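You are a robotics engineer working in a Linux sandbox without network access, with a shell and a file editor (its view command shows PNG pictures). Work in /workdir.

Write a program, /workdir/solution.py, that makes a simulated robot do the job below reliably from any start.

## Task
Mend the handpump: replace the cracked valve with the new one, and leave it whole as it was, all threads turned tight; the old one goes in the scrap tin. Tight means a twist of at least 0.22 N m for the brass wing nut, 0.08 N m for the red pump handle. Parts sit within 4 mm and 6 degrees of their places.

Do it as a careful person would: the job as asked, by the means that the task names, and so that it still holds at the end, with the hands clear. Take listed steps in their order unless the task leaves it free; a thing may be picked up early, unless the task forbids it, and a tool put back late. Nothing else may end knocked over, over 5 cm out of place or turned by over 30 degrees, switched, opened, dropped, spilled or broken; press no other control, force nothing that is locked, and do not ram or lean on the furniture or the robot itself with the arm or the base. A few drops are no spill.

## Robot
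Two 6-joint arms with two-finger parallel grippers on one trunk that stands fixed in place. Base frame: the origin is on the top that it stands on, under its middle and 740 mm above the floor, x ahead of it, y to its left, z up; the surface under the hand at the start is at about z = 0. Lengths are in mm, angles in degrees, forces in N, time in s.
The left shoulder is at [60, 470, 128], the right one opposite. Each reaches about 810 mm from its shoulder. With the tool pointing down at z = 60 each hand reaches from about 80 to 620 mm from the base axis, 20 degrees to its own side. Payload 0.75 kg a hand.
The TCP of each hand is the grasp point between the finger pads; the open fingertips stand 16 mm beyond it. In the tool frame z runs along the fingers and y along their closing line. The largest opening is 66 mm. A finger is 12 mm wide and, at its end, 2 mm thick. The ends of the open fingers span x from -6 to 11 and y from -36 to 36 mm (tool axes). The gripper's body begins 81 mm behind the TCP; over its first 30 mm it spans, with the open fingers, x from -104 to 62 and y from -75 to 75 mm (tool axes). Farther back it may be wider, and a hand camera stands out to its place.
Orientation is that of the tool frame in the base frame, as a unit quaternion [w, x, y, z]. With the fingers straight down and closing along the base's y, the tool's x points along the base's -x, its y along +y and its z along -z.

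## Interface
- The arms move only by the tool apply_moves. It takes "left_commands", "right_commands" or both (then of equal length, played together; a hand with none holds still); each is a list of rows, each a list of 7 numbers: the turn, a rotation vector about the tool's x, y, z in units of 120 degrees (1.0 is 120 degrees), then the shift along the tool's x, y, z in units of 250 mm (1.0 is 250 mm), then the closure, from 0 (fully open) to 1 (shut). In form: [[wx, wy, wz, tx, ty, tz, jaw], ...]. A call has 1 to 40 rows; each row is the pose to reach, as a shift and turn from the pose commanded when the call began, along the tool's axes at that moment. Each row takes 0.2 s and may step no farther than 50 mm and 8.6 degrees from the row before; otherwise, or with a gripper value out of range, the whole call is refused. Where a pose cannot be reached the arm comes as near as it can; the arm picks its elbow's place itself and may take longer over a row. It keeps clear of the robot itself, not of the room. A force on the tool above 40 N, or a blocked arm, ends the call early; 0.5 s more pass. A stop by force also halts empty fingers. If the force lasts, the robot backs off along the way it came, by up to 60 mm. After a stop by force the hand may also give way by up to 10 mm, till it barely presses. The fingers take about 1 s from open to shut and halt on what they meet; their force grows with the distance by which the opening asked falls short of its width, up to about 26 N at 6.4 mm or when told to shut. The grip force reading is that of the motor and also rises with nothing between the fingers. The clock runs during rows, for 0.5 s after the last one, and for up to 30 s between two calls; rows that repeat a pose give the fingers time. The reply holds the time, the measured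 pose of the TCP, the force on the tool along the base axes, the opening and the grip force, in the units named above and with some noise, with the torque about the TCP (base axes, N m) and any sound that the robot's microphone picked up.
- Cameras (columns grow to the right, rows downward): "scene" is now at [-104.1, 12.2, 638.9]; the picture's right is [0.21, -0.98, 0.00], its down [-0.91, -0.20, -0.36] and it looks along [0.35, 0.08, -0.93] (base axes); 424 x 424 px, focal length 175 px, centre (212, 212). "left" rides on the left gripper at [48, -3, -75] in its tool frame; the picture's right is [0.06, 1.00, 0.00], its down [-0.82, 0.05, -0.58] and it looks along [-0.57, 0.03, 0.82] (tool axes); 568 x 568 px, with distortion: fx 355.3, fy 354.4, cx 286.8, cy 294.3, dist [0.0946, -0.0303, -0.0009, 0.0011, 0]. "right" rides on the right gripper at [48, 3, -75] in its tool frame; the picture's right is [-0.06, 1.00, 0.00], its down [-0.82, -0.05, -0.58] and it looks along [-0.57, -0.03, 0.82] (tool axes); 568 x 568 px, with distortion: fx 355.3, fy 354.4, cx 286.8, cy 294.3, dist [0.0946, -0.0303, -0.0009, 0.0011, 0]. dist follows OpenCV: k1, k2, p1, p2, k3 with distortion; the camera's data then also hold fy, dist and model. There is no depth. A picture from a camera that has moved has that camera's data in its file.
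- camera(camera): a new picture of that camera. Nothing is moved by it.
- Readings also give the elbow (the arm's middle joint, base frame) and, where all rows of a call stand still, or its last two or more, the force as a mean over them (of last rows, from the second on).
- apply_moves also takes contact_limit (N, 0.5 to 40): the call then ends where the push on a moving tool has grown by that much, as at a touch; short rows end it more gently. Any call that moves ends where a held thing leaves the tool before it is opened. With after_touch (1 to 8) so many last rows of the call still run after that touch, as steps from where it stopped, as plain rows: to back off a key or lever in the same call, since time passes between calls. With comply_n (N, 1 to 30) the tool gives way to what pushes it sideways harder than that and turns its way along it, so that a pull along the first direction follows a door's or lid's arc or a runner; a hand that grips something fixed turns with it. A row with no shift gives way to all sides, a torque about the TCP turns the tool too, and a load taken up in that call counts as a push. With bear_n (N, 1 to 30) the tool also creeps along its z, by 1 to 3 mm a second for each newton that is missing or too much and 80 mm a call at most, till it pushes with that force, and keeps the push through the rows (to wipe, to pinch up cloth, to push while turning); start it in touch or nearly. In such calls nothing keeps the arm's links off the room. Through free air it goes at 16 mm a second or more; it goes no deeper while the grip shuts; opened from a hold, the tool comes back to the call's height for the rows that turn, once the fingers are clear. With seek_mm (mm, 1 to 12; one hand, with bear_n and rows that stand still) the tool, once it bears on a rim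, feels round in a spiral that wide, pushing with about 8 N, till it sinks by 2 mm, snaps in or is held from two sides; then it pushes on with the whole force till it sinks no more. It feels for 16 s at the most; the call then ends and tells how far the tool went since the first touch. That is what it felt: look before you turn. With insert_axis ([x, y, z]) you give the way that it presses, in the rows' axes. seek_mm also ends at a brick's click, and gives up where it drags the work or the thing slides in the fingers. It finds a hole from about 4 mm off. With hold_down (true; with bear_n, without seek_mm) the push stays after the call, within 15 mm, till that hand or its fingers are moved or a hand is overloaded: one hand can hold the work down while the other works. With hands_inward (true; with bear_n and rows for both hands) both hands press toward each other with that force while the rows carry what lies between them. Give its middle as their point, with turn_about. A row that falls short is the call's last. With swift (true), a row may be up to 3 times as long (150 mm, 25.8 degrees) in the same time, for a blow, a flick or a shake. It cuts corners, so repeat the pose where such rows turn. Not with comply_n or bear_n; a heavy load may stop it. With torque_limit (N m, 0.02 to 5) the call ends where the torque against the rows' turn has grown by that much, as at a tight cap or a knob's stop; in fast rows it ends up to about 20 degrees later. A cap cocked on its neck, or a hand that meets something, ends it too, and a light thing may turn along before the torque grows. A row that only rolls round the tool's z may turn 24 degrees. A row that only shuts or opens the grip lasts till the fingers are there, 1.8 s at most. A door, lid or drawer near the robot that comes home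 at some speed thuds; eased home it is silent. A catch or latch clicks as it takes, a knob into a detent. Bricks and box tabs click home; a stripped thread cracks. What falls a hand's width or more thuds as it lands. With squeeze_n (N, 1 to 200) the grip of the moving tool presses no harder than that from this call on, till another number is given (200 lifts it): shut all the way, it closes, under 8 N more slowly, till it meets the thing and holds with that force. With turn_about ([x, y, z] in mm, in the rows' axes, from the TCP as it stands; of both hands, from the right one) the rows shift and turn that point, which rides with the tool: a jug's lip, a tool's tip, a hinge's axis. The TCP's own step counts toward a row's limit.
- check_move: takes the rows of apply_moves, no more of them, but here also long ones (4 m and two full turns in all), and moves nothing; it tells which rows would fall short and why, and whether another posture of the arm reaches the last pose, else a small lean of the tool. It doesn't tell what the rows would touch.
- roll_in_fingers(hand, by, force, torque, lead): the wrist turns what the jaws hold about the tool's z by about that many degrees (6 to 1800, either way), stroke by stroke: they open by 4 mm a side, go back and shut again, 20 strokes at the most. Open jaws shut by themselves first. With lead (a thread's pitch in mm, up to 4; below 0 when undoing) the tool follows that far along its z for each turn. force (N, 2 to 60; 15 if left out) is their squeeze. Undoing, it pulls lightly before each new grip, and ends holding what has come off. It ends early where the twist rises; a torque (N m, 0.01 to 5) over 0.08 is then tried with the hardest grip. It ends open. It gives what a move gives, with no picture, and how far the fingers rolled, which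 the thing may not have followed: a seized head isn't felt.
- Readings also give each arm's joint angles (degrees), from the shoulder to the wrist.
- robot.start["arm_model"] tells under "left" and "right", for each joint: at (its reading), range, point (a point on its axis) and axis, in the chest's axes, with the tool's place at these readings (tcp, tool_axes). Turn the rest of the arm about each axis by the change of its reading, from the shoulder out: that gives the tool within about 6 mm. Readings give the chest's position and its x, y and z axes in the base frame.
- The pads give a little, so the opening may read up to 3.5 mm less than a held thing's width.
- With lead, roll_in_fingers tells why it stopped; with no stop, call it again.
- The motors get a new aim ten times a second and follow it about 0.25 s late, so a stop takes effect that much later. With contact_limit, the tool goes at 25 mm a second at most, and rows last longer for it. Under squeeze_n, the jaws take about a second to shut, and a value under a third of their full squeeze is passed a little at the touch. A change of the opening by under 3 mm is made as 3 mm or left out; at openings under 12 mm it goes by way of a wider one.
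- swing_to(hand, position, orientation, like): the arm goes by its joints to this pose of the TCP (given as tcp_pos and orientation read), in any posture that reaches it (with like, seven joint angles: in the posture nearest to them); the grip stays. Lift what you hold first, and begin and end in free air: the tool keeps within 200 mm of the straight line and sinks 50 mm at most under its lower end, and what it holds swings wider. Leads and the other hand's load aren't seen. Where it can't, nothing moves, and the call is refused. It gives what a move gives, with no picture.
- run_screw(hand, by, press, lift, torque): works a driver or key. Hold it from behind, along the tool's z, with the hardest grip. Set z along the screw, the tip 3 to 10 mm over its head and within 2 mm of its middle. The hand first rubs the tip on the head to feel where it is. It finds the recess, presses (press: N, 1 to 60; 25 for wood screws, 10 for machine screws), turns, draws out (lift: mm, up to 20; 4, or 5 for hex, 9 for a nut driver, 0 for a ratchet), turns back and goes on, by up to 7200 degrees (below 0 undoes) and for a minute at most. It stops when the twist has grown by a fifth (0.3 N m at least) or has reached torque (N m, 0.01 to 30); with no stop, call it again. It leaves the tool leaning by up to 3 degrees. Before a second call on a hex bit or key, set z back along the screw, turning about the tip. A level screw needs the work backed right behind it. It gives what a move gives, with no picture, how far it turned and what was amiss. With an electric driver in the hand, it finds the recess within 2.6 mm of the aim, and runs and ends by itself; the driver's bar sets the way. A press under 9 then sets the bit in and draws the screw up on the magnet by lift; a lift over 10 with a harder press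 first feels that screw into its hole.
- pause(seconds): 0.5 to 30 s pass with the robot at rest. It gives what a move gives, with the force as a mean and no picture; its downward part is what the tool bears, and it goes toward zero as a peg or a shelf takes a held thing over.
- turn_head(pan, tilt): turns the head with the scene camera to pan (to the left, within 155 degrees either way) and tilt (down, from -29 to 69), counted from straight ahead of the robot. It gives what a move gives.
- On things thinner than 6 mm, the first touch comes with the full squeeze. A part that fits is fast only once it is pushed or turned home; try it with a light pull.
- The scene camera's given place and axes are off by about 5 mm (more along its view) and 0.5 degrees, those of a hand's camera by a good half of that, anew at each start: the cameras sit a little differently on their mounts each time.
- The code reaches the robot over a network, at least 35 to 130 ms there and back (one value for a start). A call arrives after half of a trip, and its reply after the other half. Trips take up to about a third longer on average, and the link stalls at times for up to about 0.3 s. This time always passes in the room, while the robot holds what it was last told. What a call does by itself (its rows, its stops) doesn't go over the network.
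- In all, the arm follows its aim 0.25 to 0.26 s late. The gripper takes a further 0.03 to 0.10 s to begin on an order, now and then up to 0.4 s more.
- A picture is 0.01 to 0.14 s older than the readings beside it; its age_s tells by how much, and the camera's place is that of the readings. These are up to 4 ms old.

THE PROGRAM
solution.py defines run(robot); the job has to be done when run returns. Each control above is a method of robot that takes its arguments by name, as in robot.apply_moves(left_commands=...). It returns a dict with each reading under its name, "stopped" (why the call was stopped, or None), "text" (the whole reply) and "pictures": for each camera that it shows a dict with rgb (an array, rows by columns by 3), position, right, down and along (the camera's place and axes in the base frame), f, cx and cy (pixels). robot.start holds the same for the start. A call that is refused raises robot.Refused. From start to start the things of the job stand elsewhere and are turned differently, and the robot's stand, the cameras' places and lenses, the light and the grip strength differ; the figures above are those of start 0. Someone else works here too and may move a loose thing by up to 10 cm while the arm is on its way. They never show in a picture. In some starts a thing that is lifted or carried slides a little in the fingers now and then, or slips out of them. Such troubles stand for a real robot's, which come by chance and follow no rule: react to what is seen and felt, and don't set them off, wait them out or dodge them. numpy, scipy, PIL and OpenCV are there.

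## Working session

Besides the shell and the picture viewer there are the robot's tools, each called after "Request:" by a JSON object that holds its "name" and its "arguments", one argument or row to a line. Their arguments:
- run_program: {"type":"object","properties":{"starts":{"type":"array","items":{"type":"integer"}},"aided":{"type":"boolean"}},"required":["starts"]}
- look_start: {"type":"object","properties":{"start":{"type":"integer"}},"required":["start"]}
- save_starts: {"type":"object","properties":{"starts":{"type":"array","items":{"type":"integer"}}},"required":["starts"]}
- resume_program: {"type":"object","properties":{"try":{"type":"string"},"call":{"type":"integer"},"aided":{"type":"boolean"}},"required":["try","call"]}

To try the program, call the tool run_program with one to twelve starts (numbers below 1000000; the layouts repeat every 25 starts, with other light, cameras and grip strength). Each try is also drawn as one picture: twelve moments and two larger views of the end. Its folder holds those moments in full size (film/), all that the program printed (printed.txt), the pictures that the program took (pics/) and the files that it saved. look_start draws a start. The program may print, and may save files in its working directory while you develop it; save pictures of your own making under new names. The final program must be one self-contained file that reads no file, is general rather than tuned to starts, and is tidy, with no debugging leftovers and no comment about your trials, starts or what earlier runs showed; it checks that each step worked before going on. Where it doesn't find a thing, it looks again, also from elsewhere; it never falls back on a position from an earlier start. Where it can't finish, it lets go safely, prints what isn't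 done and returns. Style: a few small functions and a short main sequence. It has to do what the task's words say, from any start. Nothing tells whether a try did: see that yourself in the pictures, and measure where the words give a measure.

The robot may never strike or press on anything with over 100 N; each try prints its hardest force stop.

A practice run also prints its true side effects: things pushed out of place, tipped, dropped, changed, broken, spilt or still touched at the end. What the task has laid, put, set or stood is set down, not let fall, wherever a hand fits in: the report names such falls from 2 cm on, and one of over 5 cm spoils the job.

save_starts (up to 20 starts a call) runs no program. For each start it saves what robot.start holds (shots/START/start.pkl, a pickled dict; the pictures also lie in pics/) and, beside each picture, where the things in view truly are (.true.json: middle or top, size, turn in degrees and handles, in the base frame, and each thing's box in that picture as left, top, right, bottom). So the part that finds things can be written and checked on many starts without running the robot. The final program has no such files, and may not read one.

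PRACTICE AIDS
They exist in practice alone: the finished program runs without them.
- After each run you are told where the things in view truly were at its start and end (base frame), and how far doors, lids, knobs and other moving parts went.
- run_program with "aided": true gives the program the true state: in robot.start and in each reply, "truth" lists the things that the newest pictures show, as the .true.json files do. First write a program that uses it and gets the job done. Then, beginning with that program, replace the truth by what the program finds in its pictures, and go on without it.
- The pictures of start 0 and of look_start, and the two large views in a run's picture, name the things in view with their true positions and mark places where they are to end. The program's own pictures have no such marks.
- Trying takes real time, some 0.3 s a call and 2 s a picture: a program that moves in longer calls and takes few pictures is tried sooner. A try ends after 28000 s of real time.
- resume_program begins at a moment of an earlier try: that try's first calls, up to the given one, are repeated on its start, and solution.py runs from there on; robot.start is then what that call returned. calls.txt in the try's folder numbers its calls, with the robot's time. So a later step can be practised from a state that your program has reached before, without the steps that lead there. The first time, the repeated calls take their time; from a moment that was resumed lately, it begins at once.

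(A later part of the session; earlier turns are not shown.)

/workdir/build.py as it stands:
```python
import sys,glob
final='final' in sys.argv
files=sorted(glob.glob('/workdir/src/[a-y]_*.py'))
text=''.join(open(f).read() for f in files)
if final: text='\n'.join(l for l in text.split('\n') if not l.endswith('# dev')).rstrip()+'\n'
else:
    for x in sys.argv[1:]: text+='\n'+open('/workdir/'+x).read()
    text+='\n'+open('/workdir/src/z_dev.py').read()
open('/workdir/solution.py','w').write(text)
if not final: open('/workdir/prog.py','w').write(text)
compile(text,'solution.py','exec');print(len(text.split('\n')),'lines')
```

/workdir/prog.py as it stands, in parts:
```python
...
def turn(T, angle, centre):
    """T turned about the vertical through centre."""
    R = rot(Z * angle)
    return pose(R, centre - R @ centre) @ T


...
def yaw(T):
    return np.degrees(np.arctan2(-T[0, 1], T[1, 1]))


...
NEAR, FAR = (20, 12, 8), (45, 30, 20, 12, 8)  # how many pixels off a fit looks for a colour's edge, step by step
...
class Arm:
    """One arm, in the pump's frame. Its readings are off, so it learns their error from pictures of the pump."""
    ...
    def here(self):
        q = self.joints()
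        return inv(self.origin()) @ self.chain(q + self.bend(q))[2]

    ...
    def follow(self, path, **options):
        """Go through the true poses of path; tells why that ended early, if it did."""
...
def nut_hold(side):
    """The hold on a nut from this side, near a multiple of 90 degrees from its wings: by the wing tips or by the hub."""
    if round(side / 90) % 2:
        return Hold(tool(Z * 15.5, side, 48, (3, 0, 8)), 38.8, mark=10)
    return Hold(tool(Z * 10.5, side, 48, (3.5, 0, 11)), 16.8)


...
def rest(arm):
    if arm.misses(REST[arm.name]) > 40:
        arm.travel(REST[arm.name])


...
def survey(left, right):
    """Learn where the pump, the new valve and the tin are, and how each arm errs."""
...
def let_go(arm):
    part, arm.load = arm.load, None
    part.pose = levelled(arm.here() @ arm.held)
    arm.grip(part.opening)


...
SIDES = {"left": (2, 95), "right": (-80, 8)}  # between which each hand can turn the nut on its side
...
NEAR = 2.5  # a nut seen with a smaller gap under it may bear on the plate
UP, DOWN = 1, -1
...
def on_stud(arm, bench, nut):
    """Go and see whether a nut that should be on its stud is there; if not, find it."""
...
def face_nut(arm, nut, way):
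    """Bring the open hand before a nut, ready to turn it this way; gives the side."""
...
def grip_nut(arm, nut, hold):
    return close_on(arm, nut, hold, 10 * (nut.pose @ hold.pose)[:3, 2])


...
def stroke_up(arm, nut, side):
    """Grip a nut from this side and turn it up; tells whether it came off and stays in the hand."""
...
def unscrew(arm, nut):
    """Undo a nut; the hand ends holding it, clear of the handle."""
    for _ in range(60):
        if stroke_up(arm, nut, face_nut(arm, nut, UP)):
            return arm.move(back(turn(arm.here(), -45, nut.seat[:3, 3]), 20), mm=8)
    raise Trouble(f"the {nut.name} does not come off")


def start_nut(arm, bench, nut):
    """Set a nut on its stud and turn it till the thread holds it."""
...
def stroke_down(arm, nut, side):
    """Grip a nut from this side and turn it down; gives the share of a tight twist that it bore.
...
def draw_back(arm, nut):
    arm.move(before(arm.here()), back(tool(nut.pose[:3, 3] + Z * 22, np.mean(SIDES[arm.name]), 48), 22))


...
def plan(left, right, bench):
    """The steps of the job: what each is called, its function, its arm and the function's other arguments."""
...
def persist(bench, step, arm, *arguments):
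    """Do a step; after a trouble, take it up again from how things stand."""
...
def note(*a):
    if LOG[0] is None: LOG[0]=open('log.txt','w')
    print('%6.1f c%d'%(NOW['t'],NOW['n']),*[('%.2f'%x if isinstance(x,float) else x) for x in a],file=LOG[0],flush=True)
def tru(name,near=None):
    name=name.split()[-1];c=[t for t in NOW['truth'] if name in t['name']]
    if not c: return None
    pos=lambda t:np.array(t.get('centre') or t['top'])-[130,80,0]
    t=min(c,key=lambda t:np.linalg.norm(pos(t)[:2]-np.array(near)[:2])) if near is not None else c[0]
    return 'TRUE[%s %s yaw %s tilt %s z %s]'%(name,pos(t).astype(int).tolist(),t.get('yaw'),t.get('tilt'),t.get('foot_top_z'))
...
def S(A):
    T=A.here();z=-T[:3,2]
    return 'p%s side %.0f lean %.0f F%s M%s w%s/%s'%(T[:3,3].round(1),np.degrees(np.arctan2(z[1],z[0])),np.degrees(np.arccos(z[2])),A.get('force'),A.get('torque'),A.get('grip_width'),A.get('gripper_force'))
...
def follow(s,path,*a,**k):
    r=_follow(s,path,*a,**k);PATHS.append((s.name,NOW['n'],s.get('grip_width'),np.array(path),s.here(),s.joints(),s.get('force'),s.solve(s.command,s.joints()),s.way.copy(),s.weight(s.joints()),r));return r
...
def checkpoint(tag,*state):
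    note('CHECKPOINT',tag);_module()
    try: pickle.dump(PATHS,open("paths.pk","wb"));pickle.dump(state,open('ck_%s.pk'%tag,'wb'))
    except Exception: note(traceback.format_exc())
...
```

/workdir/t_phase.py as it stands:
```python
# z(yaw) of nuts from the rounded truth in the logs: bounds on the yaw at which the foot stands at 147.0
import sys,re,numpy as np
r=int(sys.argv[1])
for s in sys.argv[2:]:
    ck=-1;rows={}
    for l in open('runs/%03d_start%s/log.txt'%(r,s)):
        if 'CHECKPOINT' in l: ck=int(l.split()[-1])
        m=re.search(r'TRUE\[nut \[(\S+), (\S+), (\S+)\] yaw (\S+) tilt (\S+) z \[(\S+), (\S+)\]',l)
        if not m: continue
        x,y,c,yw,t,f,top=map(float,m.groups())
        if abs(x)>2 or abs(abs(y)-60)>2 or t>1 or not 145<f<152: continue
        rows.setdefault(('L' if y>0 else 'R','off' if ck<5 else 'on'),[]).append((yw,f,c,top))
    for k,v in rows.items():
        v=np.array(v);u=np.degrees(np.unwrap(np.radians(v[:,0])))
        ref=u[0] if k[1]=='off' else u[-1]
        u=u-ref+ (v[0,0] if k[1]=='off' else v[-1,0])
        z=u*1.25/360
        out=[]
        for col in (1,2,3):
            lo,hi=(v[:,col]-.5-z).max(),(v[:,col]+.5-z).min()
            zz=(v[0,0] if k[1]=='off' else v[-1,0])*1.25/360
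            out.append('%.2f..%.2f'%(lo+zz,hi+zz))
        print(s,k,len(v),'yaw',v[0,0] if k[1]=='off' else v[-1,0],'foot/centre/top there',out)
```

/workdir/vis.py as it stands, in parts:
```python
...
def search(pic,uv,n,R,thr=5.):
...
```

```bash
cd /workdir; grep -m2 -o 'TRUE\[nut.*' runs/033_start32/log.txt; sed -i 's/z \\\[(\\S+), (\\S+)\\\]/z \\[([\\d.]+), ([\\d.]+)\\]/' t_phase.py; python3 t_phase.py 33 31 32 33 36 39 40 41 43 44
```

```text
TRUE[nut [0, 60, 158] yaw -90.0 tilt 0 z [147.0, 170.0]]
TRUE[nut [0, 60, 158] yaw -90.0 tilt 0 z [147.0, 170.0]]
31 ('L', 'off') 33 yaw -90.0 foot/centre/top there ['146.86..146.74', '158.29..158.36', '169.86..169.74']
31 ('R', 'off') 57 yaw -90.0 foot/centre/top there ['146.85..146.73', '158.28..158.36', '169.85..169.73']
31 ('L', 'on') 233 yaw -71.0 foot/centre/top there ['146.96..146.83', '158.50..158.39', '169.97..169.83']
31 ('R', 'on') 169 yaw 103.0 foot/centre/top there ['146.61..146.46', '158.14..158.07', '169.61..169.46']
32 ('L', 'off') 33 yaw -90.0 foot/centre/top there ['146.86..146.74', '158.29..158.36', '169.86..169.74']
32 ('R', 'off') 53 yaw -90.0 foot/centre/top there ['146.85..146.72', '158.30..158.35', '169.85..169.78']
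32 ('L', 'on') 181 yaw -73.0 foot/centre/top there ['146.96..146.83', '158.50..158.39', '169.97..169.83']
32 ('R', 'on') 208 yaw -149.0 foot/centre/top there ['146.67..146.54', '158.21..158.07', '169.67..169.54']
33 ('L', 'off') 33 yaw -90.0 foot/centre/top there ['146.86..146.74', '158.29..158.36', '169.86..169.74']
33 ('R', 'off') 56 yaw -90.0 foot/centre/top there ['146.85..146.73', '158.29..158.36', '169.85..169.73']
33 ('L', 'on') 178 yaw -113.0 foot/centre/top there ['146.82..146.68', '158.35..158.25', '169.82..169.68']
33 ('R', 'on') 132 yaw -118.0 foot/centre/top there ['146.79..146.63', '158.33..158.24', '169.81..169.63']
36 ('L', 'off') 33 yaw -90.0 foot/centre/top there ['146.86..146.74', '158.30..158.36', '169.86..169.74']
36 ('R', 'off') 50 yaw -90.0 foot/centre/top there ['146.86..146.74', '158.31..158.35', '169.86..169.74']
36 ('L', 'on') 177 yaw -111.0 foot/centre/top there ['146.83..146.68', '158.38..158.26', '169.83..169.68']
36 ('R', 'on') 130 yaw -126.0 foot/centre/top there ['146.77..146.61', '158.31..158.22', '169.77..169.61']
39 ('L', 'off') 33 yaw -90.0 foot/centre/top there ['146.86..146.74', '158.30..158.36', '169.86..169.74']
39 ('R', 'off') 54 yaw -90.0 foot/centre/top there ['146.85..146.74', '158.30..158.35', '169.85..169.74']
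39 ('L', 'on') 177 yaw -70.0 foot/centre/top there ['146.98..146.83', '158.50..158.41', '169.98..169.83']
39 ('R', 'on') 141 yaw -155.0 foot/centre/top there ['146.66..146.51', '158.19..158.12', '169.66..169.51']
40 ('L', 'off') 33 yaw -90.0 foot/centre/top there ['146.86..146.74', '158.30..158.36', '169.86..169.74']
40 ('R', 'off') 52 yaw -90.0 foot/centre/top there ['146.85..146.74', '158.30..158.35', '169.85..169.74']
40 ('L', 'on') 183 yaw -71.0 foot/centre/top there ['146.97..146.83', '158.50..158.40', '169.98..169.83']
40 ('R', 'on') 160 yaw -157.0 foot/centre/top there ['146.63..146.50', '158.19..158.09', '169.65..169.50']
41 ('L', 'off') 33 yaw -90.0 foot/centre/top there ['146.85..146.73', '158.29..158.36', '169.85..169.73']
41 ('R', 'off') 48 yaw -90.0 foot/centre/top there ['146.86..146.73', '158.31..158.36', '169.86..169.73']
41 ('L', 'on') 174 yaw -71.0 foot/centre/top there ['146.97..146.83', '158.50..158.40', '169.97..169.83']
41 ('R', 'on') 107 yaw -152.0 foot/centre/top there ['146.65..146.52', '158.19..158.13', '169.69..169.52']
43 ('L', 'off') 33 yaw -90.0 foot/centre/top there ['146.86..146.73', '158.30..158.36', '169.86..169.73']
43 ('R', 'off') 51 yaw -90.0 foot/centre/top there ['146.86..146.73', '158.31..158.36', '169.86..169.73']
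43 ('L', 'on') 193 yaw -107.0 foot/centre/top there ['146.84..146.70', '158.37..158.27', '169.84..169.70']
43 ('R', 'on') 161 yaw -119.0 foot/centre/top there ['146.78..146.60', '158.31..158.17', '169.79..169.69']
44 ('L', 'off') 33 yaw -90.0 foot/centre/top there ['146.86..146.74', '158.30..158.36', '169.86..169.74']
44 ('R', 'off') 53 yaw -90.0 foot/centre/top there ['146.85..146.73', '158.31..158.35', '169.85..169.73']
44 ('L', 'on') 170 yaw -56.0 foot/centre/top there ['147.02..146.88', '158.50..158.45', '170.03..169.88']
44 ('R', 'on') 168 yaw -158.0 foot/centre/top there ['146.63..146.47', '158.18..158.03', '169.65..169.55']
```

```bash
cd /workdir; for s in 32 33 31; do ./lg 33 $s "pull|grip .*nut" 400 0 2 | sed -E 's/p\[[^]]*\] side [-0-9]+ lean [0-9]+ F\[[^]]*\] M\[[^]]*\]//; s/ +/ /g; s/\[[-0-9. ]{20,}\]//' | cut -c1-140 | awk '/pull/{if(p)print p; p=""; print; next}{p=$0}' | head -24; echo; done
```

```text
292.4 c203 grip left nut 38.80  w38.8/31.1 T[nut [0, 60, 164] yaw 95.0 t0 z [152.0, 175.0]]
296.6 c205 pull 8 0.10 w38.9/30.9 T[nut [0, 60, 164] yaw -172.0 t0 z [153.0, 176.0]]
305.8 c212 grip left nut 16.80  w16.8/30.7 T[nut [0, 60, 164] yaw -172.0 t0 z [153.0, 176.0]]
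309.8 c214 pull 8 0.70 w16.8/31.1 T[nut [0, 60, 164] yaw -86.0 t0 z [153.0, 176.0]]
319.1 c221 grip left nut 38.80  w38.8/30.9 T[nut [0, 60, 164] yaw -86.0 t0 z [153.0, 176.0]]
323.3 c223 pull 8 0.37 w38.8/31.4 T[nut [0, 60, 165] yaw 6.0 t0 z [153.0, 176.0]]
332.8 c230 grip left nut 16.80  w16.8/30.9 T[nut [0, 60, 165] yaw 6.0 t0 z [153.0, 176.0]]
336.7 c232 pull 8 0.47 w16.8/31.8 T[nut [0, 60, 165] yaw 96.0 t0 z [153.0, 176.0]]
346.6 c239 grip left nut 38.80  w38.8/30.1 T[nut [0, 60, 165] yaw 96.0 t0 z [153.0, 176.0]]
350.6 c241 pull 8 0.79 w38.9/31.4 T[nut [0, 60, 165] yaw -174.0 t0 z [154.0, 177.0]]
359.7 c248 grip left nut 16.80  w16.8/30.7 T[nut [0, 60, 165] yaw -174.0 t0 z [154.0, 177.0]]
363.9 c250 pull 8 4.44 w16.8/31.1 T[nut [-1, 60, 170] yaw -87.0 t0 z [158.0, 182.0]]
365.0 c251 pull 16 12.27 w16.8/31.1 T[nut [-1, 61, 178] yaw -87.0 t0 z [166.0, 190.0]]
752.1 c546 grip right nut 16.80  w16.8/30.6 T[nut [0, -60, 165] yaw 3.0 t0 z [153.0, 176.0]]
754.0 c548 pull 8 0.09 w16.8/30.9 T[nut [0, -60, 165] yaw 8.0 t0 z [153.0, 176.0]]
764.8 c558 grip right nut 38.80  w38.9/30.7 T[nut [0, -60, 165] yaw 8.0 t0 z [153.0, 176.0]]
769.2 c560 pull 8 -0.08 w38.9/30.8 T[nut [0, -60, 165] yaw 97.0 t0 z [153.0, 176.0]]
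778.9 c569 grip right nut 16.80  w16.8/31.4 T[nut [0, -60, 165] yaw 97.0 t0 z [153.0, 176.0]]
783.1 c571 pull 8 -0.02 w16.8/31.3 T[nut [0, -60, 165] yaw -176.0 t0 z [154.0, 177.0]]
796.0 c581 grip right nut 16.80  w16.8/30.7 T[nut [0, -60, 165] yaw -176.0 t0 z [154.0, 177.0]]
797.9 c583 pull 8 0.09 w16.8/31.2 T[nut [0, -60, 165] yaw -171.0 t0 z [154.0, 177.0]]
807.6 c591 grip right nut 38.80  w38.8/30.8 T[nut [0, -60, 165] yaw -171.0 t0 z [154.0, 177.0]]
811.8 c593 pull 8 9.93 w38.8/30.9 T[nut [-2, -58, 177] yaw -81.0 t1 z [165.0, 189.0]]
812.7 c594 pull 16 20.34 w38.8/31.0 T[nut [-2, -59, 187] yaw -81.0 t1 z [175.0, 199.0]]

308.0 c216 grip left nut 38.80  w38.8/32.5 T[nut [0, 60, 164] yaw -86.0 t0 z [153.0, 176.0]]
312.2 c218 pull 8 0.17 w38.8/33.2 T[nut [0, 60, 165] yaw 5.0 t0 z [153.0, 176.0]]
320.9 c225 grip left nut 16.80  w16.8/33.3 T[nut [0, 60, 165] yaw 6.0 t0 z [153.0, 176.0]]
325.3 c227 pull 8 0.88 w16.9/32.9 T[nut [0, 60, 165] yaw 94.0 t0 z [153.0, 176.0]]
333.6 c234 grip left nut 38.80  w38.8/33.4 T[nut [0, 60, 165] yaw 94.0 t0 z [153.0, 176.0]]
338.1 c236 pull 8 0.27 w38.8/33.7 T[nut [0, 60, 165] yaw -173.0 t0 z [154.0, 177.0]]
346.2 c243 grip left nut 16.80  w16.8/32.7 T[nut [0, 60, 165] yaw -173.0 t0 z [154.0, 177.0]]
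350.5 c245 pull 8 4.41 w16.8/33.3 T[nut [1, 62, 170] yaw -86.0 t2 z [158.0, 182.0]]
351.7 c246 pull 16 12.95 w16.8/32.9 T[nut [2, 62, 179] yaw -86.0 t2 z [167.0, 191.0]]
720.6 c533 grip right nut 16.80  w16.8/33.1 T[nut [0, -60, 164] yaw -177.0 t0 z [153.0, 176.0]]
722.4 c535 pull 8 0.01 w16.8/32.5 T[nut [0, -60, 164] yaw -172.0 t0 z [153.0, 176.0]]
733.2 c544 grip right nut 38.80  w38.8/32.2 T[nut [0, -60, 164] yaw -172.0 t0 z [153.0, 176.0]]
737.5 c546 pull 8 0.11 w38.8/32.5 T[nut [0, -60, 164] yaw -83.0 t0 z [153.0, 176.0]]
746.9 c554 grip right nut 16.80  w16.8/32.6 T[nut [0, -60, 164] yaw -83.0 t0 z [153.0, 176.0]]
751.1 c556 pull 8 0.09 w16.8/33.3 T[nut [0, -60, 165] yaw 3.0 t0 z [153.0, 176.0]]
763.8 c566 grip right nut 16.80  w16.8/34.0 T[nut [0, -60, 165] yaw 3.0 t0 z [153.0, 176.0]]
765.6 c568 pull 8 0.10 w16.9/33.2 T[nut [0, -60, 165] yaw 7.0 t0 z [153.0, 176.0]]
775.8 c577 grip right nut 38.80  w38.8/32.8 T[nut [0, -60, 165] yaw 7.0 t0 z [153.0, 176.0]]
780.0 c579 pull 8 0.20 w38.8/33.6 T[nut [0, -60, 165] yaw 96.0 t0 z [153.0, 176.0]]
790.0 c588 grip right nut 16.80  w16.8/32.5 T[nut [0, -60, 165] yaw 95.0 t0 z [153.0, 176.0]]
794.0 c590 pull 8 0.10 w16.7/33.2 T[nut [0, -60, 165] yaw -180.0 t0 z [154.0, 177.0]]
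807.0 c600 grip right nut 16.80  w16.8/33.1 T[nut [0, -60, 165] yaw 180.0 t0 z [154.0, 177.0]]
809.2 c602 pull 8 0.11 w16.9/33.0 T[nut [0, -60, 165] yaw -172.0 t0 z [154.0, 177.0]]
819.1 c610 grip right nut 38.80  w38.8/33.2 T[nut [0, -60, 165] yaw -172.0 t0 z [154.0, 177.0]]

283.2 c200 grip left nut 38.80  w38.8/33.2 T[nut [0, 60, 164] yaw 93.0 t0 z [152.0, 175.0]]
287.4 c202 pull 8 0.68 w38.8/33.2 T[nut [0, 60, 164] yaw -175.0 t0 z [153.0, 176.0]]
306.7 c217 grip left nut 38.80  w38.8/32.8 T[nut [0, 60, 164] yaw -86.0 t0 z [153.0, 176.0]]
310.9 c219 pull 8 0.57 w38.8/33.1 T[nut [0, 60, 165] yaw 6.0 t0 z [153.0, 176.0]]
319.4 c226 grip left nut 16.80  w16.7/32.5 T[nut [0, 60, 165] yaw 6.0 t0 z [153.0, 176.0]]
323.6 c228 pull 8 0.67 w17.1/32.7 T[nut [0, 60, 165] yaw 94.0 t0 z [153.0, 176.0]]
332.9 c236 grip left nut 38.80  w38.8/32.7 T[nut [0, 60, 165] yaw 94.0 t0 z [153.0, 176.0]]
337.1 c238 pull 8 0.68 w38.8/33.2 T[nut [0, 60, 165] yaw -175.0 t0 z [154.0, 177.0]]
345.8 c245 grip left nut 16.80  w16.7/33.3 T[nut [0, 60, 165] yaw -175.0 t0 z [154.0, 177.0]]
350.2 c247 pull 8 3.35 w16.7/33.2 T[nut [1, 61, 169] yaw -87.0 t2 z [158.0, 181.0]]
351.6 c248 pull 16 12.24 w16.7/33.4 T[nut [1, 61, 178] yaw -87.0 t1 z [166.0, 190.0]]
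766.0 c561 grip right nut 16.80  w16.7/33.0 T[nut [0, -60, 164] yaw -83.0 t0 z [153.0, 176.0]]
770.4 c563 pull 8 0.00 w16.7/33.1 T[nut [0, -60, 165] yaw 4.0 t0 z [153.0, 176.0]]
783.5 c573 grip right nut 16.80  w16.7/32.5 T[nut [0, -60, 165] yaw 4.0 t0 z [153.0, 176.0]]
785.6 c575 pull 8 0.14 w17.1/32.7 T[nut [0, -60, 165] yaw 9.0 t0 z [153.0, 176.0]]
795.8 c584 grip right nut 38.80  w38.8/33.5 T[nut [0, -60, 165] yaw 9.0 t0 z [153.0, 176.0]]
799.8 c586 pull 8 0.05 w38.8/32.6 T[nut [0, -60, 165] yaw 98.0 t0 z [153.0, 176.0]]
809.0 c594 grip right nut 16.80  w16.7/33.0 T[nut [0, -60, 165] yaw 98.0 t0 z [153.0, 176.0]]
813.0 c596 pull 8 0.16 w16.7/33.0 T[nut [0, -60, 165] yaw -176.0 t0 z [154.0, 177.0]]
823.6 c605 grip right nut 38.80  w38.8/32.9 T[nut [0, -60, 165] yaw -176.0 t0 z [154.0, 177.0]]
827.6 c607 pull 8 6.21 w38.8/32.6 T[nut [-1, -59, 172] yaw -87.0 t1 z [160.0, 184.0]]
828.9 c608 pull 16 23.97 w38.8/32.6 T[nut [-1, -59, 190] yaw -87.0 t2 z [177.0, 202.0]]
```

```bash
cd /workdir; ./lg 33 32 "pull|grip .*nut|on stud|STOP|down " 400 10 11 | sed -E 's/ M\[[^]]*\]//; s/ +/ /g' | cut -c1-190 | head -24; cat runs/033_start32/printed.txt; cat shots/0/pics/*scene*.true.json 2>/dev/null | tr -d ' \n' | cut -c1-2500
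```

```text
1254.8 c992 grip left nut 16.80 [0.59 0.09 -0.28 -1.08 -0.56 0.14] p[3.1 136.9 20.4] side 58 lean 48 F[0.7, -0.1, 2.9] w16.8/30.4 T[nut [1, 133, 12] yaw -122.0 t0 z [0.0, 23.0]]
1281.7 c1016 down 2.00 [-0.16 -0.1 -0.23 -1.21 0.22 -1.94] [0.4, 0.0, 0.5]
1282.5 c1017 down 4.00 [-0.06 0.33 -0.23 -1.24 0.07 -3.18] [0.5, 0.0, 0.4]
1283.2 c1018 down 6.00 [-0.12 0.1 -0.14 0.15 -0.3 -4.39] [-0.5, 0.0, 1.1]
1284.0 c1019 down 8.00 [-0.32 0.05 0.14 0.01 -0.11 -5.64] [-1.5, 8.1, 7.2]
1284.7 c1020 on stud ([-0.3 59.3 154.3] yaw 91.5 t0.3) T[nut [0, 60, 166] yaw -90.0 t0 z [154.0, 177.0]]
1291.3 c1022 pull 8 1.96 p[3.9 60.1 176.1] side 1 lean 49 F[-2.2, -2.2, -17.3] w16.8/31.0 T[nut [0, 60, 165] yaw -178.0 t0 z [154.0, 177.0]]
1292.7 c1023 pull 16 6.28 p[4.5 60.1 180.4] side 1 lean 49 F[-2.0, -3.4, -17.5] w16.8/31.2 T[nut [0, 60, 165] yaw -178.0 t0 z [154.0, 177.0]]
1296.0 c1024 STOP 14 (left hand): the held thing left the tool p[-0.8 63.8 185.1] side 90 lean 48 F[1.1, -2.3, -0.5] w0.0/24.2 T[nut [0, 60, 165] yaw -101.0 t0 z [154.0, 177.0]]
1314.0 c1039 grip left nut 16.80 [-0.06 0.05 -0.15 1.07 -0.18 -0.24] p[0.3 65.9 173.9] side 86 lean 48 F[0.6, 0.0, 0.8] w16.8/31.3 T[nut [0, 60, 165] yaw -101.0 t0 z [154.0, 177.0]]
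1324.4 c1046 grip left nut 38.80 [0. 0.03 -0.34 0.47 1.15 -0.28] p[-0.4 64.3 176. ] side 92 lean 48 F[0.5, -2.6, 1.9] w38.6/31.0 T[nut [0, 60, 165] yaw 176.0 t0 z [154.0, 177.0]]
1334.9 c1053 grip left nut 16.80 [-0.02 0.23 0.08 1.13 0.14 0.94] p[-0.1 65.2 173. ] side 93 lean 48 F[0.7, 2.1, 3.0] w16.7/30.6 T[nut [0, 60, 165] yaw 86.0 t0 z [153.0, 176.0]]
1347.0 c1061 grip left nut 38.80 [0.03 0.05 -0.16 0.1 -0.24 1.05] p[-0.3 62.4 176.4] side 91 lean 48 F[0.3, 1.3, 0.1] w38.6/30.9 T[nut [0, 60, 165] yaw -6.0 t0 z [153.0, 176.0]]
1358.6 c1069 grip left nut 16.80 [-0.27 0.24 -0.05 0.49 1.15 -0.61] p[-0.4 64.8 174.6] side 92 lean 48 F[-0.8, 2.0, 0.8] w16.7/31.3 T[nut [0, 60, 164] yaw -95.0 t0 z [153.0, 176.0]]
1370.0 c1077 grip left nut 38.80 [-0.22 -0.23 0.26 -0.85 -1.14 -1.07] p[-0.4 64.2 175.7] side 91 lean 48 F[0.6, 6.5, 1.5] w38.8/31.0 T[nut [0, 60, 164] yaw 175.0 t0 z [153.0, 176.0]]
1382.3 c1086 grip left nut 16.80 [-0.12 -0.16 -0.1 -0.89 0.72 0.79] p[-0.3 65. 172.7] side 93 lean 48 F[3.1, -9.7, -0.8] w16.7/31.5 T[nut [0, 60, 164] yaw 86.0 t0 z [152.0, 175.0]]
1393.6 c1093 grip left nut 38.80 [-0.07 -0.08 0.08 0.03 -0.28 0.2 ] p[-0.1 63.4 174.2] side 91 lean 48 F[2.0, -3.4, -0.7] w38.6/30.5 T[nut [0, 60, 163] yaw -6.0 t0 z [152.0, 175.0]]
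1404.8 c1101 grip left nut 16.80 [-0.21 0.33 -0.29 -0.07 1.19 0.05] p[-0.4 64.8 173.6] side 91 lean 48 F[-0.7, -2.8, 0.0] w16.8/30.6 T[nut [0, 60, 163] yaw -95.0 t0 z [152.0, 175.0]]
1415.8 c1108 grip left nut 38.80 [0.08 0.1 0.01 1.37 -0.45 -0.47] p[-0.4 64.6 173.8] side 92 lean 48 F[0.0, 7.6, 0.4] w38.6/31.3 T[nut [0, 60, 163] yaw 175.0 t0 z [151.0, 174.0]]
1427.2 c1116 grip left nut 16.80 [0.14 0.08 0.01 1.24 0.29 -0.38] p[-0.2 66.1 170.7] side 92 lean 48 F[1.1, -2.7, 0.5] w16.7/30.8 T[nut [0, 60, 163] yaw 85.0 t0 z [151.0, 174.0]]
1438.3 c1123 grip left nut 38.80 [0.06 0.33 0.05 1.56 0.33 -0.61] p[-0.3 64.7 173.7] side 92 lean 48 F[-0.3, 5.4, 5.6] w38.6/30.4 T[nut [0, 60, 162] yaw -5.0 t0 z [151.0, 174.0]]
1449.3 c1131 grip left nut 16.80 [0.31 0.26 -0.37 1.2 0.02 0.12] p[-0.5 64.7 171.6] side 91 lean 48 F[0.9, 4.5, -0.2] w16.8/30.5 T[nut [0, 60, 162] yaw -95.0 t0 z [150.0, 173.0]]
1461.1 c1140 grip left nut 38.80 [-0.23 -0.02 0.24 -0.82 -0.18 -0.79] p[-0.6 63.1 175.4] side 92 lean 48 F[-0.1, 1.5, 0.1] w38.8/30.8 T[nut [0, 60, 162] yaw 175.0 t0 z [150.0, 173.0]]
1471.7 c1147 grip left nut 16.80 [0.05 -0.08 -0.05 0.57 -0.29 -0.28] p[-0.5 65.7 170.1] side 93 lean 48 F[1.1, 0.8, 3.9] w16.7/31.4 T[nut [0, 60, 161] yaw 86.0 t0 z [150.0, 173.0]]
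t 2290.7
{"time_s":0.0,"things":[{"name":"newvalve","centre":[65.0,251.0,11.0],"size":[56.0,56.0,21.0],"yaw":-73.0,"tilt":0,"foot_top_z":[0.0,21.0],"box":[153,213,168,227]},{"name":"pumpbarrel","centre":[105.0,80.0,85.0],"size":[58.0,107.0,100.0],"yaw":-90.0,"tilt":0,"foot_top_z":[35.0,135.0],"box":[199,205,216,225]},{"name":"pumpheadplate","centre":[130.0,80.0,141.0],"size":[150.0,58.0,12.0],"yaw":-90.0,"tilt":0,"foot_top_z":[135.0,147.0],"box":[181,184,232,211]},{"name":"brasswingnut","centre":[130.0,140.0,158.0],"size":[40.0,18.0,23.0],"yaw":-90.0,"tilt":0,"foot_top_z":[147.0,170.0],"box":[181,188,194,195]},{"name":"brasswingnut","centre":[130.0,20.0,158.0],"size":[40.0,18.0,23.0],"yaw":-90.0,"tilt":0,"foot_top_z":[147.0,170.0],"box":[220,195,233,203]},{"name":"redpumphandle","centre":[130.0,80.0,215.0],"size":[72.0,18.0,27.0],"yaw":-90.0,"tilt":0,"foot_top_z":[201.0,228.0],"box":[193,178,220,191]},{"name":"cisscrap","top":[20.0,-144.0,4.0],"size":[114.0,114.0],"yaw":-77.0},{"name":"leaflet","centre":[411.0,381.0,133.0],"size":[420.0,193.0,265.0],"yaw":-81.0,"tilt":0,"foot_top_z":[0.0,265.0],"box":[74,71,205,163]},{"name":"pressring","centre":[280.0,-160.0,18.0],"size":[51.0,51.0,36.0],"yaw":-98.0,"tilt":0,"foot_top_z":[0.0,36.0],"box":[267,181,283,197]}]}
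```

```bash
cd /workdir; ls x*.py; ls runs | sed 's/_start.*//' | sort | uniq -c | awk '{printf "%s:%s ",$2,$1}'; echo; grep -h SOUND runs/033_*/log.txt | sed -E 's/^ *[0-9.]+ c[0-9]+ //' | sort | uniq -c | head; for f in x6.py x7.py x8.py; do echo "--- $f"; cat $f | cut -c1-200 | head -40; done
```

```text
x0.py
x1.py
x2.py
x4.py
x5.py
x6.py
x7.py
x8.py
x9.py
002:1 004:1 005:1 006:1 007:1 008:1 009:2 010:1 011:1 012:1 013:1 014:1 015:1 016:4 017:12 018:3 019:2 020:2 021:1 022:2 023:4 024:4 025:6 026:1 027:1 028:1 029:1 030:8 031:12 032:7 033:12 034:2 
      6 SOUND heard thud
--- x6.py
def run(robot):
    left,right,bench=restore(robot,25,13,'5');NOW['t']=robot.start['t']
    take(left,bench,bench.barrel);see_load(left);start=left.here()
    for up in range(9,200,9):
        left.move(shift(start,Z*up));note('lift',up,S(left),tru('barrel'))
--- x7.py
import os
START=int(os.getcwd().split('start')[1].split('_')[0]) if 'start' in os.getcwd() else 0
def away(arm,nut):
    arm.move(back(arm.here(), 10), back(tool(nut.pose[:3, 3] + Z * 22, np.mean(SIDES[arm.name]), 48), 22))
def breakaway(arm,bench,strokes):
    nut=bench.nuts[arm.name];on_stud(arm,bench,nut)
    angle=face_nut(arm,nut,UP);hold=nut_hold(SIDES[arm.name][1]-angle-yaw(nut.pose))
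    if close_on(arm,nut,hold,10*(nut.pose@hold.pose)[:3,2]):
        start=arm.here()
        with suppress(Slipped):
            for more in np.arange(1.5,min(angle,30),1.5):
                arm.follow([turn(start,more,nut.seat[:3,3])]);note('break',arm.name,more,yaw(arm.here())-yaw(start),S(arm),tru('nut',start[:3,3]))
        let_go(arm)
    for _ in range(strokes): stroke(arm,nut,UP,face_nut(arm,nut,UP))
    away(arm,nut)
def guard(bench,*a):
    try: persist(bench,*a)
    except Trouble as t: note('GAVE UP',t)
def tight_test(L,R,b,steps):
    for k in range(4):
        checkpoint('t%d'%k,L,R,b)
        for arm in ((L,R),(R,L))[k%2]: guard(b,breakaway,arm,(5,4,6,3)[k])
        for s in steps[11:15]: note('STEP',s[0]);guard(b,*s[1:])
        if NOW['t']>1700: break
    for arm in (L,R): guard(b,breakaway,arm,0)
def nut_test(L,R,b,steps):
    A=L if START==0 else R;nut=b.nuts[A.name];rng=np.random.default_rng(START);guard(b,*steps[A is R][1:]);above=nut.spare[:6]
    for k in range(14):
        if NOW['t']>2000: break
        checkpoint('n%d'%k,L,R,b)
        guard(b,take,A,nut)
        if A.load:
            if A is L: A.travel(tool((30,200,35),rng.uniform(-25,70),-5))
            elif k%2: A.travel(tool((240,-360,35),rng.uniform(-110,-50),-5))
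            else: A.travel(tool((280,-300,90),rng.uniform(-140,-90),75))
            A.load=None;A.grip(52);nut.pose=upright(A.here()[:3,3]*[1,1,0]);A.rise()
        x0=(5,11,1,15)[(k//2+START)%4];note('VARIANT',x0)
        nut.spare=above+holds_across(lying(9,68),(x0,0,4.5),(3.5,0,16),28,14)
        with suppress(Trouble): find(A,b,nut)
def barrel_test(L,R,b,steps):
--- x8.py
import os
START=int(os.getcwd().split('start')[1].split('_')[0]) if 'start' in os.getcwd() else 0
def away(arm,nut):
    arm.move(back(arm.here(), 10), back(tool(nut.pose[:3, 3] + Z * 22, np.mean(SIDES[arm.name]), 48), 22))
def loosen(arm,bench,slow=False):
    nut=bench.nuts[arm.name];on_stud(arm,bench,nut)
    side=face_nut(arm,nut,UP)
    if slow:
        if grip_nut(arm,nut,nut_hold(side-yaw(nut.pose))):
            start=arm.here()
            with suppress(Slipped):
                for more in np.arange(1.5,min(SIDES[arm.name][1]-side,45),1.5):
                    arm.follow([turn(start,more,nut.seat[:3,3])]);note('  tighten',more,yaw(arm.here())-yaw(start),S(arm),tru('nut',start[:3,3]))
            note('turned',S(arm));let_go(arm)
    else:
        stroke_up(arm,nut,side)
        if SIDES[arm.name][1]-side<45: stroke_up(arm,nut,face_nut(arm,nut,UP))
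    away(arm,nut)
def guard(bench,*a):
    try: persist(bench,*a)
    except Trouble as t: note('GAVE UP',t)
def tight_test(L,R,b,steps):
    A,B=(L,R) if START in(0,3) else (R,L)
    for k in range(12):
        checkpoint('t%d'%k,L,R,b)
        guard(b,loosen,A);guard(b,fit_nut,B)
        if NOW['t']>800: break
    checkpoint('end',L,R,b)
    guard(b,fit_nut,A);guard(b,fit_nut,B);guard(b,square_handle,L)
    note('STEP breakaway')
    for arm in (A,B): guard(b,loosen,arm,True)
def nut_test(L,R,b,steps):
    A=L if START==23 else R;nut=b.nuts[A.name];rng=np.random.default_rng(START);guard(b,*steps[A is R][1:])
    for k in range(14):
        if NOW['t']>950: break
        checkpoint('n%d'%k,L,R,b)
        guard(b,take,A,nut)
        if A.load:
            if A is L: A.travel(tool((30,200,35),rng.uniform(-25,70),-5))
            else: A.travel(tool((240,-360,35),rng.uniform(-110,-50),-5))
```

```bash
cd /workdir; tail -12 x7.py | cut -c1-200; grep -lc 'CHECKPOINT t0' runs/03[012]*/log.txt; s=$(grep -l 'CHECKPOINT t1' runs/031*/log.txt | head -1); echo $s; python3 - "$s" <<'E'
import sys,re
on=False;out=[]
for l in open(sys.argv[1]):
    if 'CHECKPOINT t0' in l: on=True
    if 'CHECKPOINT t2' in l: break
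    if not on: continue
    m=re.search(r'yaw (\S+) tilt (\S+) z \[(\S+),',l.split('TRUE')[-1]) if 'TRUE' in l else None
    M=re.search(r'M\[.*, (\S+)\] w',l)
    if ' grip ' in l and 'nut' in l: out.append('%s %s T%s/%s '%(l.split()[0],l.split()[3][0],m[1],m[3]))
    elif (' break ' in l or '  tighten' in l) and m and M: out[-1]+='%.0f:%.0f,'%(100*float(M[1]),float(m[1]))
    elif 'STEP' in l or 'CHECKP' in l: out.append(l.strip()[:70])
print('\n'.join(x[:260] for x in out[:75]))
E
```

```text
        if L.load:
            T=facing(L,[(110,-150)],[(120,100,110,90)[k%4]])[0];bring(L,shift(T,Z*30))
            G=shift(T,Z*22)@inv(L.held);c=T[:3,3]+Z*22;Rr=rot(G[:3,1]*38)
            G=max((pose(Q,c-Q@c)@G for Q in(Rr,Rr.T)),key=lambda A:A[2,2])
            L.move(G);L.load=None;L.grip(66);L.rise()
        with suppress(Trouble): find(L,b,b.barrel)
full=run
def run(robot):
    test={3:tight_test,17:tight_test,0:nut_test,13:nut_test,9:barrel_test}.get(START)
    if not test: return full(robot)
    L,R=Arm(robot,'left'),Arm(robot,'right');b=survey(L,R);test(L,R,b,plan(L,R,b))
    for arm in (L,R): rest(arm)
runs/031_start17/log.txt
runs/031_start3/log.txt
runs/032_start0/log.txt
runs/032_start13/log.txt
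runs/032_start17/log.txt
runs/032_start3/log.txt
runs/031_start17/log.txt
76.1 c65 CHECKPOINT t0
87.1 l T-90.0/147.0 -35:-90,-35:-88,-37:-87,-33:-85,-36:-84,-33:-83,-31:-81,-29:-80,-30:-78,-27:-77,-26:-75,-26:-74,-22:-72,-20:-71,-21:-70,-20:-68,-18:-67,-19:-65,-16:-64,
107.8 l T-63.0/147.0 
118.5 l T8.0/147.0 
129.1 l T96.0/148.0 
139.5 l T-173.0/148.0 
150.2 l T-85.0/148.0 
173.6 r T-90.0/147.0 -4:-90,-3:-90,0:-90,2:-90,5:-90,-5:-90,-5:-90,-11:-90,-18:-90,-29:-90,-34:-89,-35:-88,-38:-87,-29:-85,-32:-83,-29:-82,-32:-80,-20:-79,-29:-78,
196.2 r T-78.0/147.0 
211.0 r T-15.0/147.0 
220.4 r T8.0/147.0 
231.3 r T96.0/148.0 
240.9 r T-177.0/148.0 
245.2 c206 STEP screw on the left wing nut
261.3 l T4.0/148.0 
272.2 l T-91.0/148.0 
284.9 l T-179.0/148.0 
297.3 l T92.0/148.0 
314.4 c249 STEP screw on the right wing nut
329.8 r T-172.0/148.0 
340.6 r T101.0/148.0 
352.2 r T13.0/147.0 
363.9 r T-61.0/147.0 
379.0 r T-68.0/147.0 
392.7 r T-71.0/147.0 
407.2 r T-71.0/147.0 
413.0 c316 STEP tighten the right wing nut
423.5 r T-71.0/147.0 
436.5 r T-71.0/147.0 
449.5 r T-71.0/147.0 
462.8 r T-71.0/147.0 
479.4 r T-71.0/147.0 
499.0 l T5.0/147.0 2:-70,19:-70,18:-71,24:-72,26:-74,31:-75,32:-77,33:-78,30:-79,34:-81,33:-82,35:-84,35:-85,36:-87,38:-88,38:-89,
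550.0 r T13.0/147.0 7:-56,9:-56,10:-56,8:-56,6:-56,
568.6 r T-53.0/147.0 
585.4 r T-70.0/147.0 
598.8 r T-70.0/147.0 
613.0 r T-71.0/147.0 
629.6 r T-71.0/147.0 
650.0 l T-89.0/147.0 33:-90,38:-90,68:-90,
675.3 r T-13.0/147.0 
694.9 r T-65.0/147.0 
708.4 r T-67.0/147.0 
723.3 r T-70.0/147.0 
738.2 r T-70.0/147.0 
754.9 r T-71.0/147.0 
774.4 l T-90.0/147.0 16:-90,34:-90,63:-90,
797.7 r T-13.0/147.0 
812.1 r T-67.0/147.0 
828.3 r T-69.0/147.0 
841.9 r T-70.0/147.0 
854.9 r T-70.0/147.0 
871.5 r T-70.0/147.0 
890.6 l T-90.0/147.0 22:-90,30:-90,53:-90,
914.8 r T-14.0/147.0 
937.0 r T-68.0/147.0 
951.4 r T-70.0/147.0 
964.6 r T-71.0/147.0 
978.0 r T-71.0/147.0 
993.8 r T-71.0/147.0 
1013.7 l T-90.0/147.0 28:-90,36:-90,56:-90,
1038.5 r T-14.0/147.0 
1061.1 r T-66.0/147.0 
1075.0 r T-70.0/147.0 
1088.0 r T-70.0/147.0 
1100.9 r T-70.0/147.0 
1117.2 r T-71.0/147.0 
1136.7 l T-90.0/147.0 29:-90,37:-90,65:-90,
1145.3 c835 STEP tighten the left wing nut
1156.3 l T-90.0/147.0 29:-90,64:-90,
1164.7 c851 CHECKPOINT t1
1180.9 r T-15.0/147.0 -11:-14,-12:-12,-8:-11,-7:-9,-8:-8,-8:-6,-6:-4,-9:-3,-12:-2,-12:0,-7:1,-12:3,-8:4,-12:5,-7:7,
1201.1 r T7.0/147.0 
1212.6 r T94.0/148.0 
1224.0 r T165.0/148.0 
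```

```bash
cd /workdir; python3 - <<'E'
import glob,re
for f in sorted(glob.glob('runs/*/log.txt')):
    lo=999;first=None
    for l in open(f):
        for m in re.finditer(r'TRUE\[\S*nut \[(-?\d+), (-?\d+), (\d+)\] yaw (\S+) tilt (\S+) z \[([\d.]+),',l):
            x,y,c,yw,t,z=map(float,m.groups())
            if abs(x)<3 and abs(abs(y)-60)<3 and 130<z<lo: lo=z;first=l.split()[0]
    if lo<147: print(f,lo,first)
E
```

```text
runs/030_start2/log.txt 145.0 1720.9
runs/031_start4/log.txt 146.0 2110.0
```

```bash
cd /workdir; python3 - <<'E'
import re
for f,t0,t1 in (('runs/030_start2/log.txt',1560,2100),('runs/031_start4/log.txt',2040,2330)):
    out=[]
    for l in open(f):
        try: t=float(l.split()[0])
        except: continue
        if not t0<t<t1: continue
        m=re.search(r'yaw (\S+) tilt (\S+) z \[(\S+),',l.split('TRUE')[-1]) if 'TRUE' in l else None
        M=re.search(r'M\[.*, (\S+)\] w',l)
        if ' grip ' in l and 'nut' in l: out.append('%s %s T%s/%s '%(l.split()[0],l.split()[3][0],m[1],m[3]))
        elif (' break ' in l or '  tighten' in l) and m and M and out: out[-1]+='%.0f:%.0f,'%(100*float(M[1]),float(m[1]))
        elif ('STOP' in l or 'turned' in l) and out and M: out[-1]+=' [%s M%s]'%(l.split()[2],M[1])
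        elif 'STEP' in l or 'CHECKP' in l or 'TROUBLE' in l: out.append(l.strip()[:70])
    print(f);print('\n'.join(x[:220] for x in out[:45]))
E
```

```text
Traceback (most recent call last):
  File "<stdin>", line 10, in <module>
TypeError: 'NoneType' object is not subscriptable
```

```bash
cd /workdir; python3 - <<'E'
import re
for f,t0,t1 in (('runs/030_start2/log.txt',1560,2100),('runs/031_start4/log.txt',2040,2330)):
    out=[]
    for l in open(f):
        try: t=float(l.split()[0])
        except: continue
        if not t0<t<t1: continue
        m=re.search(r'yaw (\S+) tilt (\S+) z \[(\S+),',l.split('TRUE')[-1]) if 'TRUE' in l else None
        M=re.search(r'M\[.*, (\S+)\] w',l)
        if ' grip ' in l and 'nut' in l and m: out.append('%s %s T%s/%s '%(l.split()[0],l.split()[3][0],m[1],m[3]))
        elif (' break ' in l or '  tighten' in l) and m and M and out: out[-1]+='%.0f:%.0f,'%(100*float(M[1]),float(m[1]))
        elif ('STOP' in l or 'turned' in l) and out and M: out[-1]+=' [%s M%s]'%(l.split()[2],M[1])
        elif 'STEP' in l or 'CHECKP' in l or 'TROUBLE' in l: out.append(l.strip()[:70])
    print(f);print('\n'.join(x[:200] for x in out[:36]))
E
```

```text
runs/030_start2/log.txt
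1759.9 c1374 TROUBLE the left wing nut slipped from the left hand p[ - [turned M0.1] [STOP M-0.24]11:8,22:7,24:6,25:5,-18:4,8:4,11:4,2:4,-6:4,-11:4,-11:5,
1798.0 c1408 TROUBLE the left wing nut slipped from the left hand p[ - [STOP M-0.27]-2:2,22:0,25:-2,25:-4,24:-6,18:-8,21:-10,25:-12,24:-14,24:-16,32:-18,31:-20,32:-21,40:-22,42:-24,50:-25,
1832.7 c1446 CHECKPOINT 12 [turned M0.11] [turned M0.12] [STOP M-0.17]7:-27,15:-28,19:-30,13:-32,13:-34,16:-36,10:-38,4:-40,10:-42,9:-44,12:-46,11:-48,18:-50,13:-52,7:-54,18:-56,14:-58,11:-60,9:-62, [
runs/031_start4/log.txt
2040.4 r T99.0/148.0  [turned M0.06]
2051.7 r T10.0/147.0  [turned M0.05]
2062.5 r T-76.0/147.0  [turned M0.1]
2074.3 r T-166.0/147.0  [STOP M-0.17]21:163,24:162,28:161,32:160,31:159,35:158,40:156,45:155,46:154,47:152,54:151, [turned M0.46]
2089.6 c1595 CHECKPOINT 13
2100.9 r T152.0/147.0  [STOP M-0.07]22:151,35:150,33:149,45:148,46:147,55:146, [turned M0.47]
2113.6 c1616 CHECKPOINT 14
2130.6 l T-170.0/148.0  [STOP M-0.05]7:151,23:149,19:148,23:146,17:145,21:144,23:142,22:141,19:139,23:138,21:137,20:135,21:133,18:132,19:130,23:129,23:127,21:126,23:124,14:123,22:122,22:120,20:119,19:
2181.2 l T94.0/148.0  [STOP M-0.09]25:91,22:90,25:88,26:87,31:86,27:84,31:83,25:82,30:80,32:78,26:77,27:76,29:75,30:72,29:71,37:70,30:69,32:67,33:66,32:64,37:63,35:61,34:60,35:58,35:57,38:56,38:54,30:
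2237.5 l T21.0/147.0  [turned M0.02]
2252.2 l T21.0/147.0  [turned M0.02]
2267.5 l T20.0/147.0  [turned M-0.03]
2282.2 l T20.0/147.0  [turned M-0.05]
2300.7 l T20.0/147.0  [turned M-0.16]
2321.8 r T150.0/147.0  [STOP M0.07]36:150,54:149, [turned M0.28]
2329.4 c1797 TROUBLE the left wing nut does not come tight p[  0.5 248
```

```bash
cd /workdir; for d in runs/033_* runs/032_*; do echo $d $(grep 'END real' $d/log.txt) $(stat -c %y $d/p001.pkl | cut -c12-19) $(stat -c %y $d/log.txt | cut -c12-19); done; grep -n 'CHECKPOINT' runs/033_start33/log.txt | cut -d: -f2; tail -3 runs/033_start33/calls.txt | cut -c1-150
```

```text
runs/033_start31 2336.7 c1933 END real 4335.98 08:12:28 09:24:34
runs/033_start32 2290.7 c1896 END real 4443.29 08:11:40 09:25:34
runs/033_start33 2184.9 c1762 END real 3944.64 08:12:30 09:18:05
runs/033_start36 2220.2 c1752 END real 4291.85 08:11:40 09:23:03
runs/033_start37 1332.2 c1041 END real 2534.59 08:11:41 08:53:46
runs/033_start39 2246.8 c1789 END real 4052.96 08:13:13 09:20:35
runs/033_start40 2077.6 c1644 END real 3793.60 08:12:26 09:15:29
runs/033_start41 2189.4 c1723 END real 3974.97 08:12:25 09:18:28
runs/033_start43 2165.7 c1684 END real 3855.55 08:13:10 09:17:15
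runs/033_start44 2214.1 c1763 END real 4074.78 08:13:17 09:21:01
runs/033_start45 483.9 c303 END real 879.13 08:13:13 08:27:40
runs/033_start47 2432.5 c1501 END real 4531.33 08:11:42 09:27:04
runs/032_start0 1134.0 c866 END real 3024.31 06:50:25 07:40:36
runs/032_start13 1159.5 c855 END real 2974.06 06:50:24 07:39:45
runs/032_start17 1310.2 c1022 END real 3374.85 06:50:20 07:46:21
runs/032_start23 386.2 c278 END real 1003.17 06:51:44 07:08:11
runs/032_start3 931.1 c718 END real 2336.26 06:50:24 07:29:07
runs/032_start4 977.8 c656 END real 2270.08 06:51:30 07:29:09
runs/032_start5 877.0 c630 END real 2045.91 06:51:24 07:25:14
  76.7 c64 CHECKPOINT 0
 372.7 c263 CHECKPOINT 1
 847.1 c632 CHECKPOINT 2
 905.8 c678 CHECKPOINT 3
 939.6 c707 CHECKPOINT 4
 974.3 c734 CHECKPOINT 5
1031.8 c772 CHECKPOINT 6
1086.7 c820 CHECKPOINT 7
1129.3 c860 CHECKPOINT 8
1211.3 c941 CHECKPOINT 9
1229.9 c957 CHECKPOINT 10
1674.7 c1325 CHECKPOINT 11
2166.9 c1746 CHECKPOINT 12
1760 2181.2 s camera
1761 2182.1 s apply_moves
1762 2184.9 s apply_moves
```

```bash
cd /workdir; cat > x10.py <<'E'
import os
START=int(os.getcwd().split('start')[1].split('_')[0]) if 'start' in os.getcwd() else 0
def guard(bench,*a):
    try: persist(bench,*a)
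    except Trouble as t: note('GAVE UP',t)
def loosen(arm,bench,n):
    nut=bench.nuts[arm.name];on_stud(arm,bench,nut)
    for _ in range(n): stroke_up(arm,nut,face_nut(arm,nut,UP))
    draw_back(arm,nut)
def off_and_on(arm,bench):
    nut=bench.nuts[arm.name]
    if on_stud(arm,bench,nut): unscrew(arm,nut)
    start_nut(arm,bench,nut);draw_back(arm,nut)
def true_z(nut):
    c=[t for t in NOW['truth'] if 'nut' in t['name']]
    return min(c,key=lambda t:abs(t['centre'][1]-80-nut.seat[1,3]))['foot_top_z'][0]
def down(arm,bench,tight,most=40,floor=146):
    global TIGHT,NEAR
    TIGHT=tight,tight;NEAR=1.5;nut=bench.nuts[arm.name]
    if not on_stud(arm,bench,nut): start_nut(arm,bench,nut)
    hard=0
    for k in range(most):
        side=face_nut(arm,nut,DOWN)
        if true_z(nut)<=floor: break
        share=stroke_down(arm,nut,side);hard+=share*tight>.24
        if share>=1 or hard>3: break
    draw_back(arm,nut)
def up_slowly(arm,bench):
    nut=bench.nuts[arm.name];on_stud(arm,bench,nut);side=face_nut(arm,nut,UP)
    if grip_nut(arm,nut,nut_hold(side-yaw(nut.pose))):
        start=arm.here()
        with suppress(Slipped):
            for more in np.arange(2,min(SIDES[arm.name][1]-side,50),2):
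                arm.follow([turn(start,more,nut.seat[:3,3])]);note('  tighten',more,yaw(arm.here())-yaw(start),S(arm),tru('nut',start[:3,3]))
        note('turned',0,S(arm));let_go(arm)
    draw_back(arm,nut)
def run(robot):
    L,R=Arm(robot,'left'),Arm(robot,'right');b=survey(L,R);steps=plan(L,R,b)
    def do(tag,*a): checkpoint(tag,L,R,b);guard(b,*a)
    if START==50:
        do('a',loosen,R,6);do('b',off_and_on,L);do('c',down,L,.62,40,145);do('d',loosen,R,5);do('e',up_slowly,L);do('f',down,L,.62,3,145)
    else:
        for i in {51:(0,1,2,8,9),52:(0,1,2,3,7,8,9)}[START]: do(str(i),*steps[i][1:])
        do('c',down,L,.62)
    checkpoint('end',L,R,b)
    for arm in (L,R): rest(arm)
E
python3 build.py x10.py
```

```text
1531 lines
```

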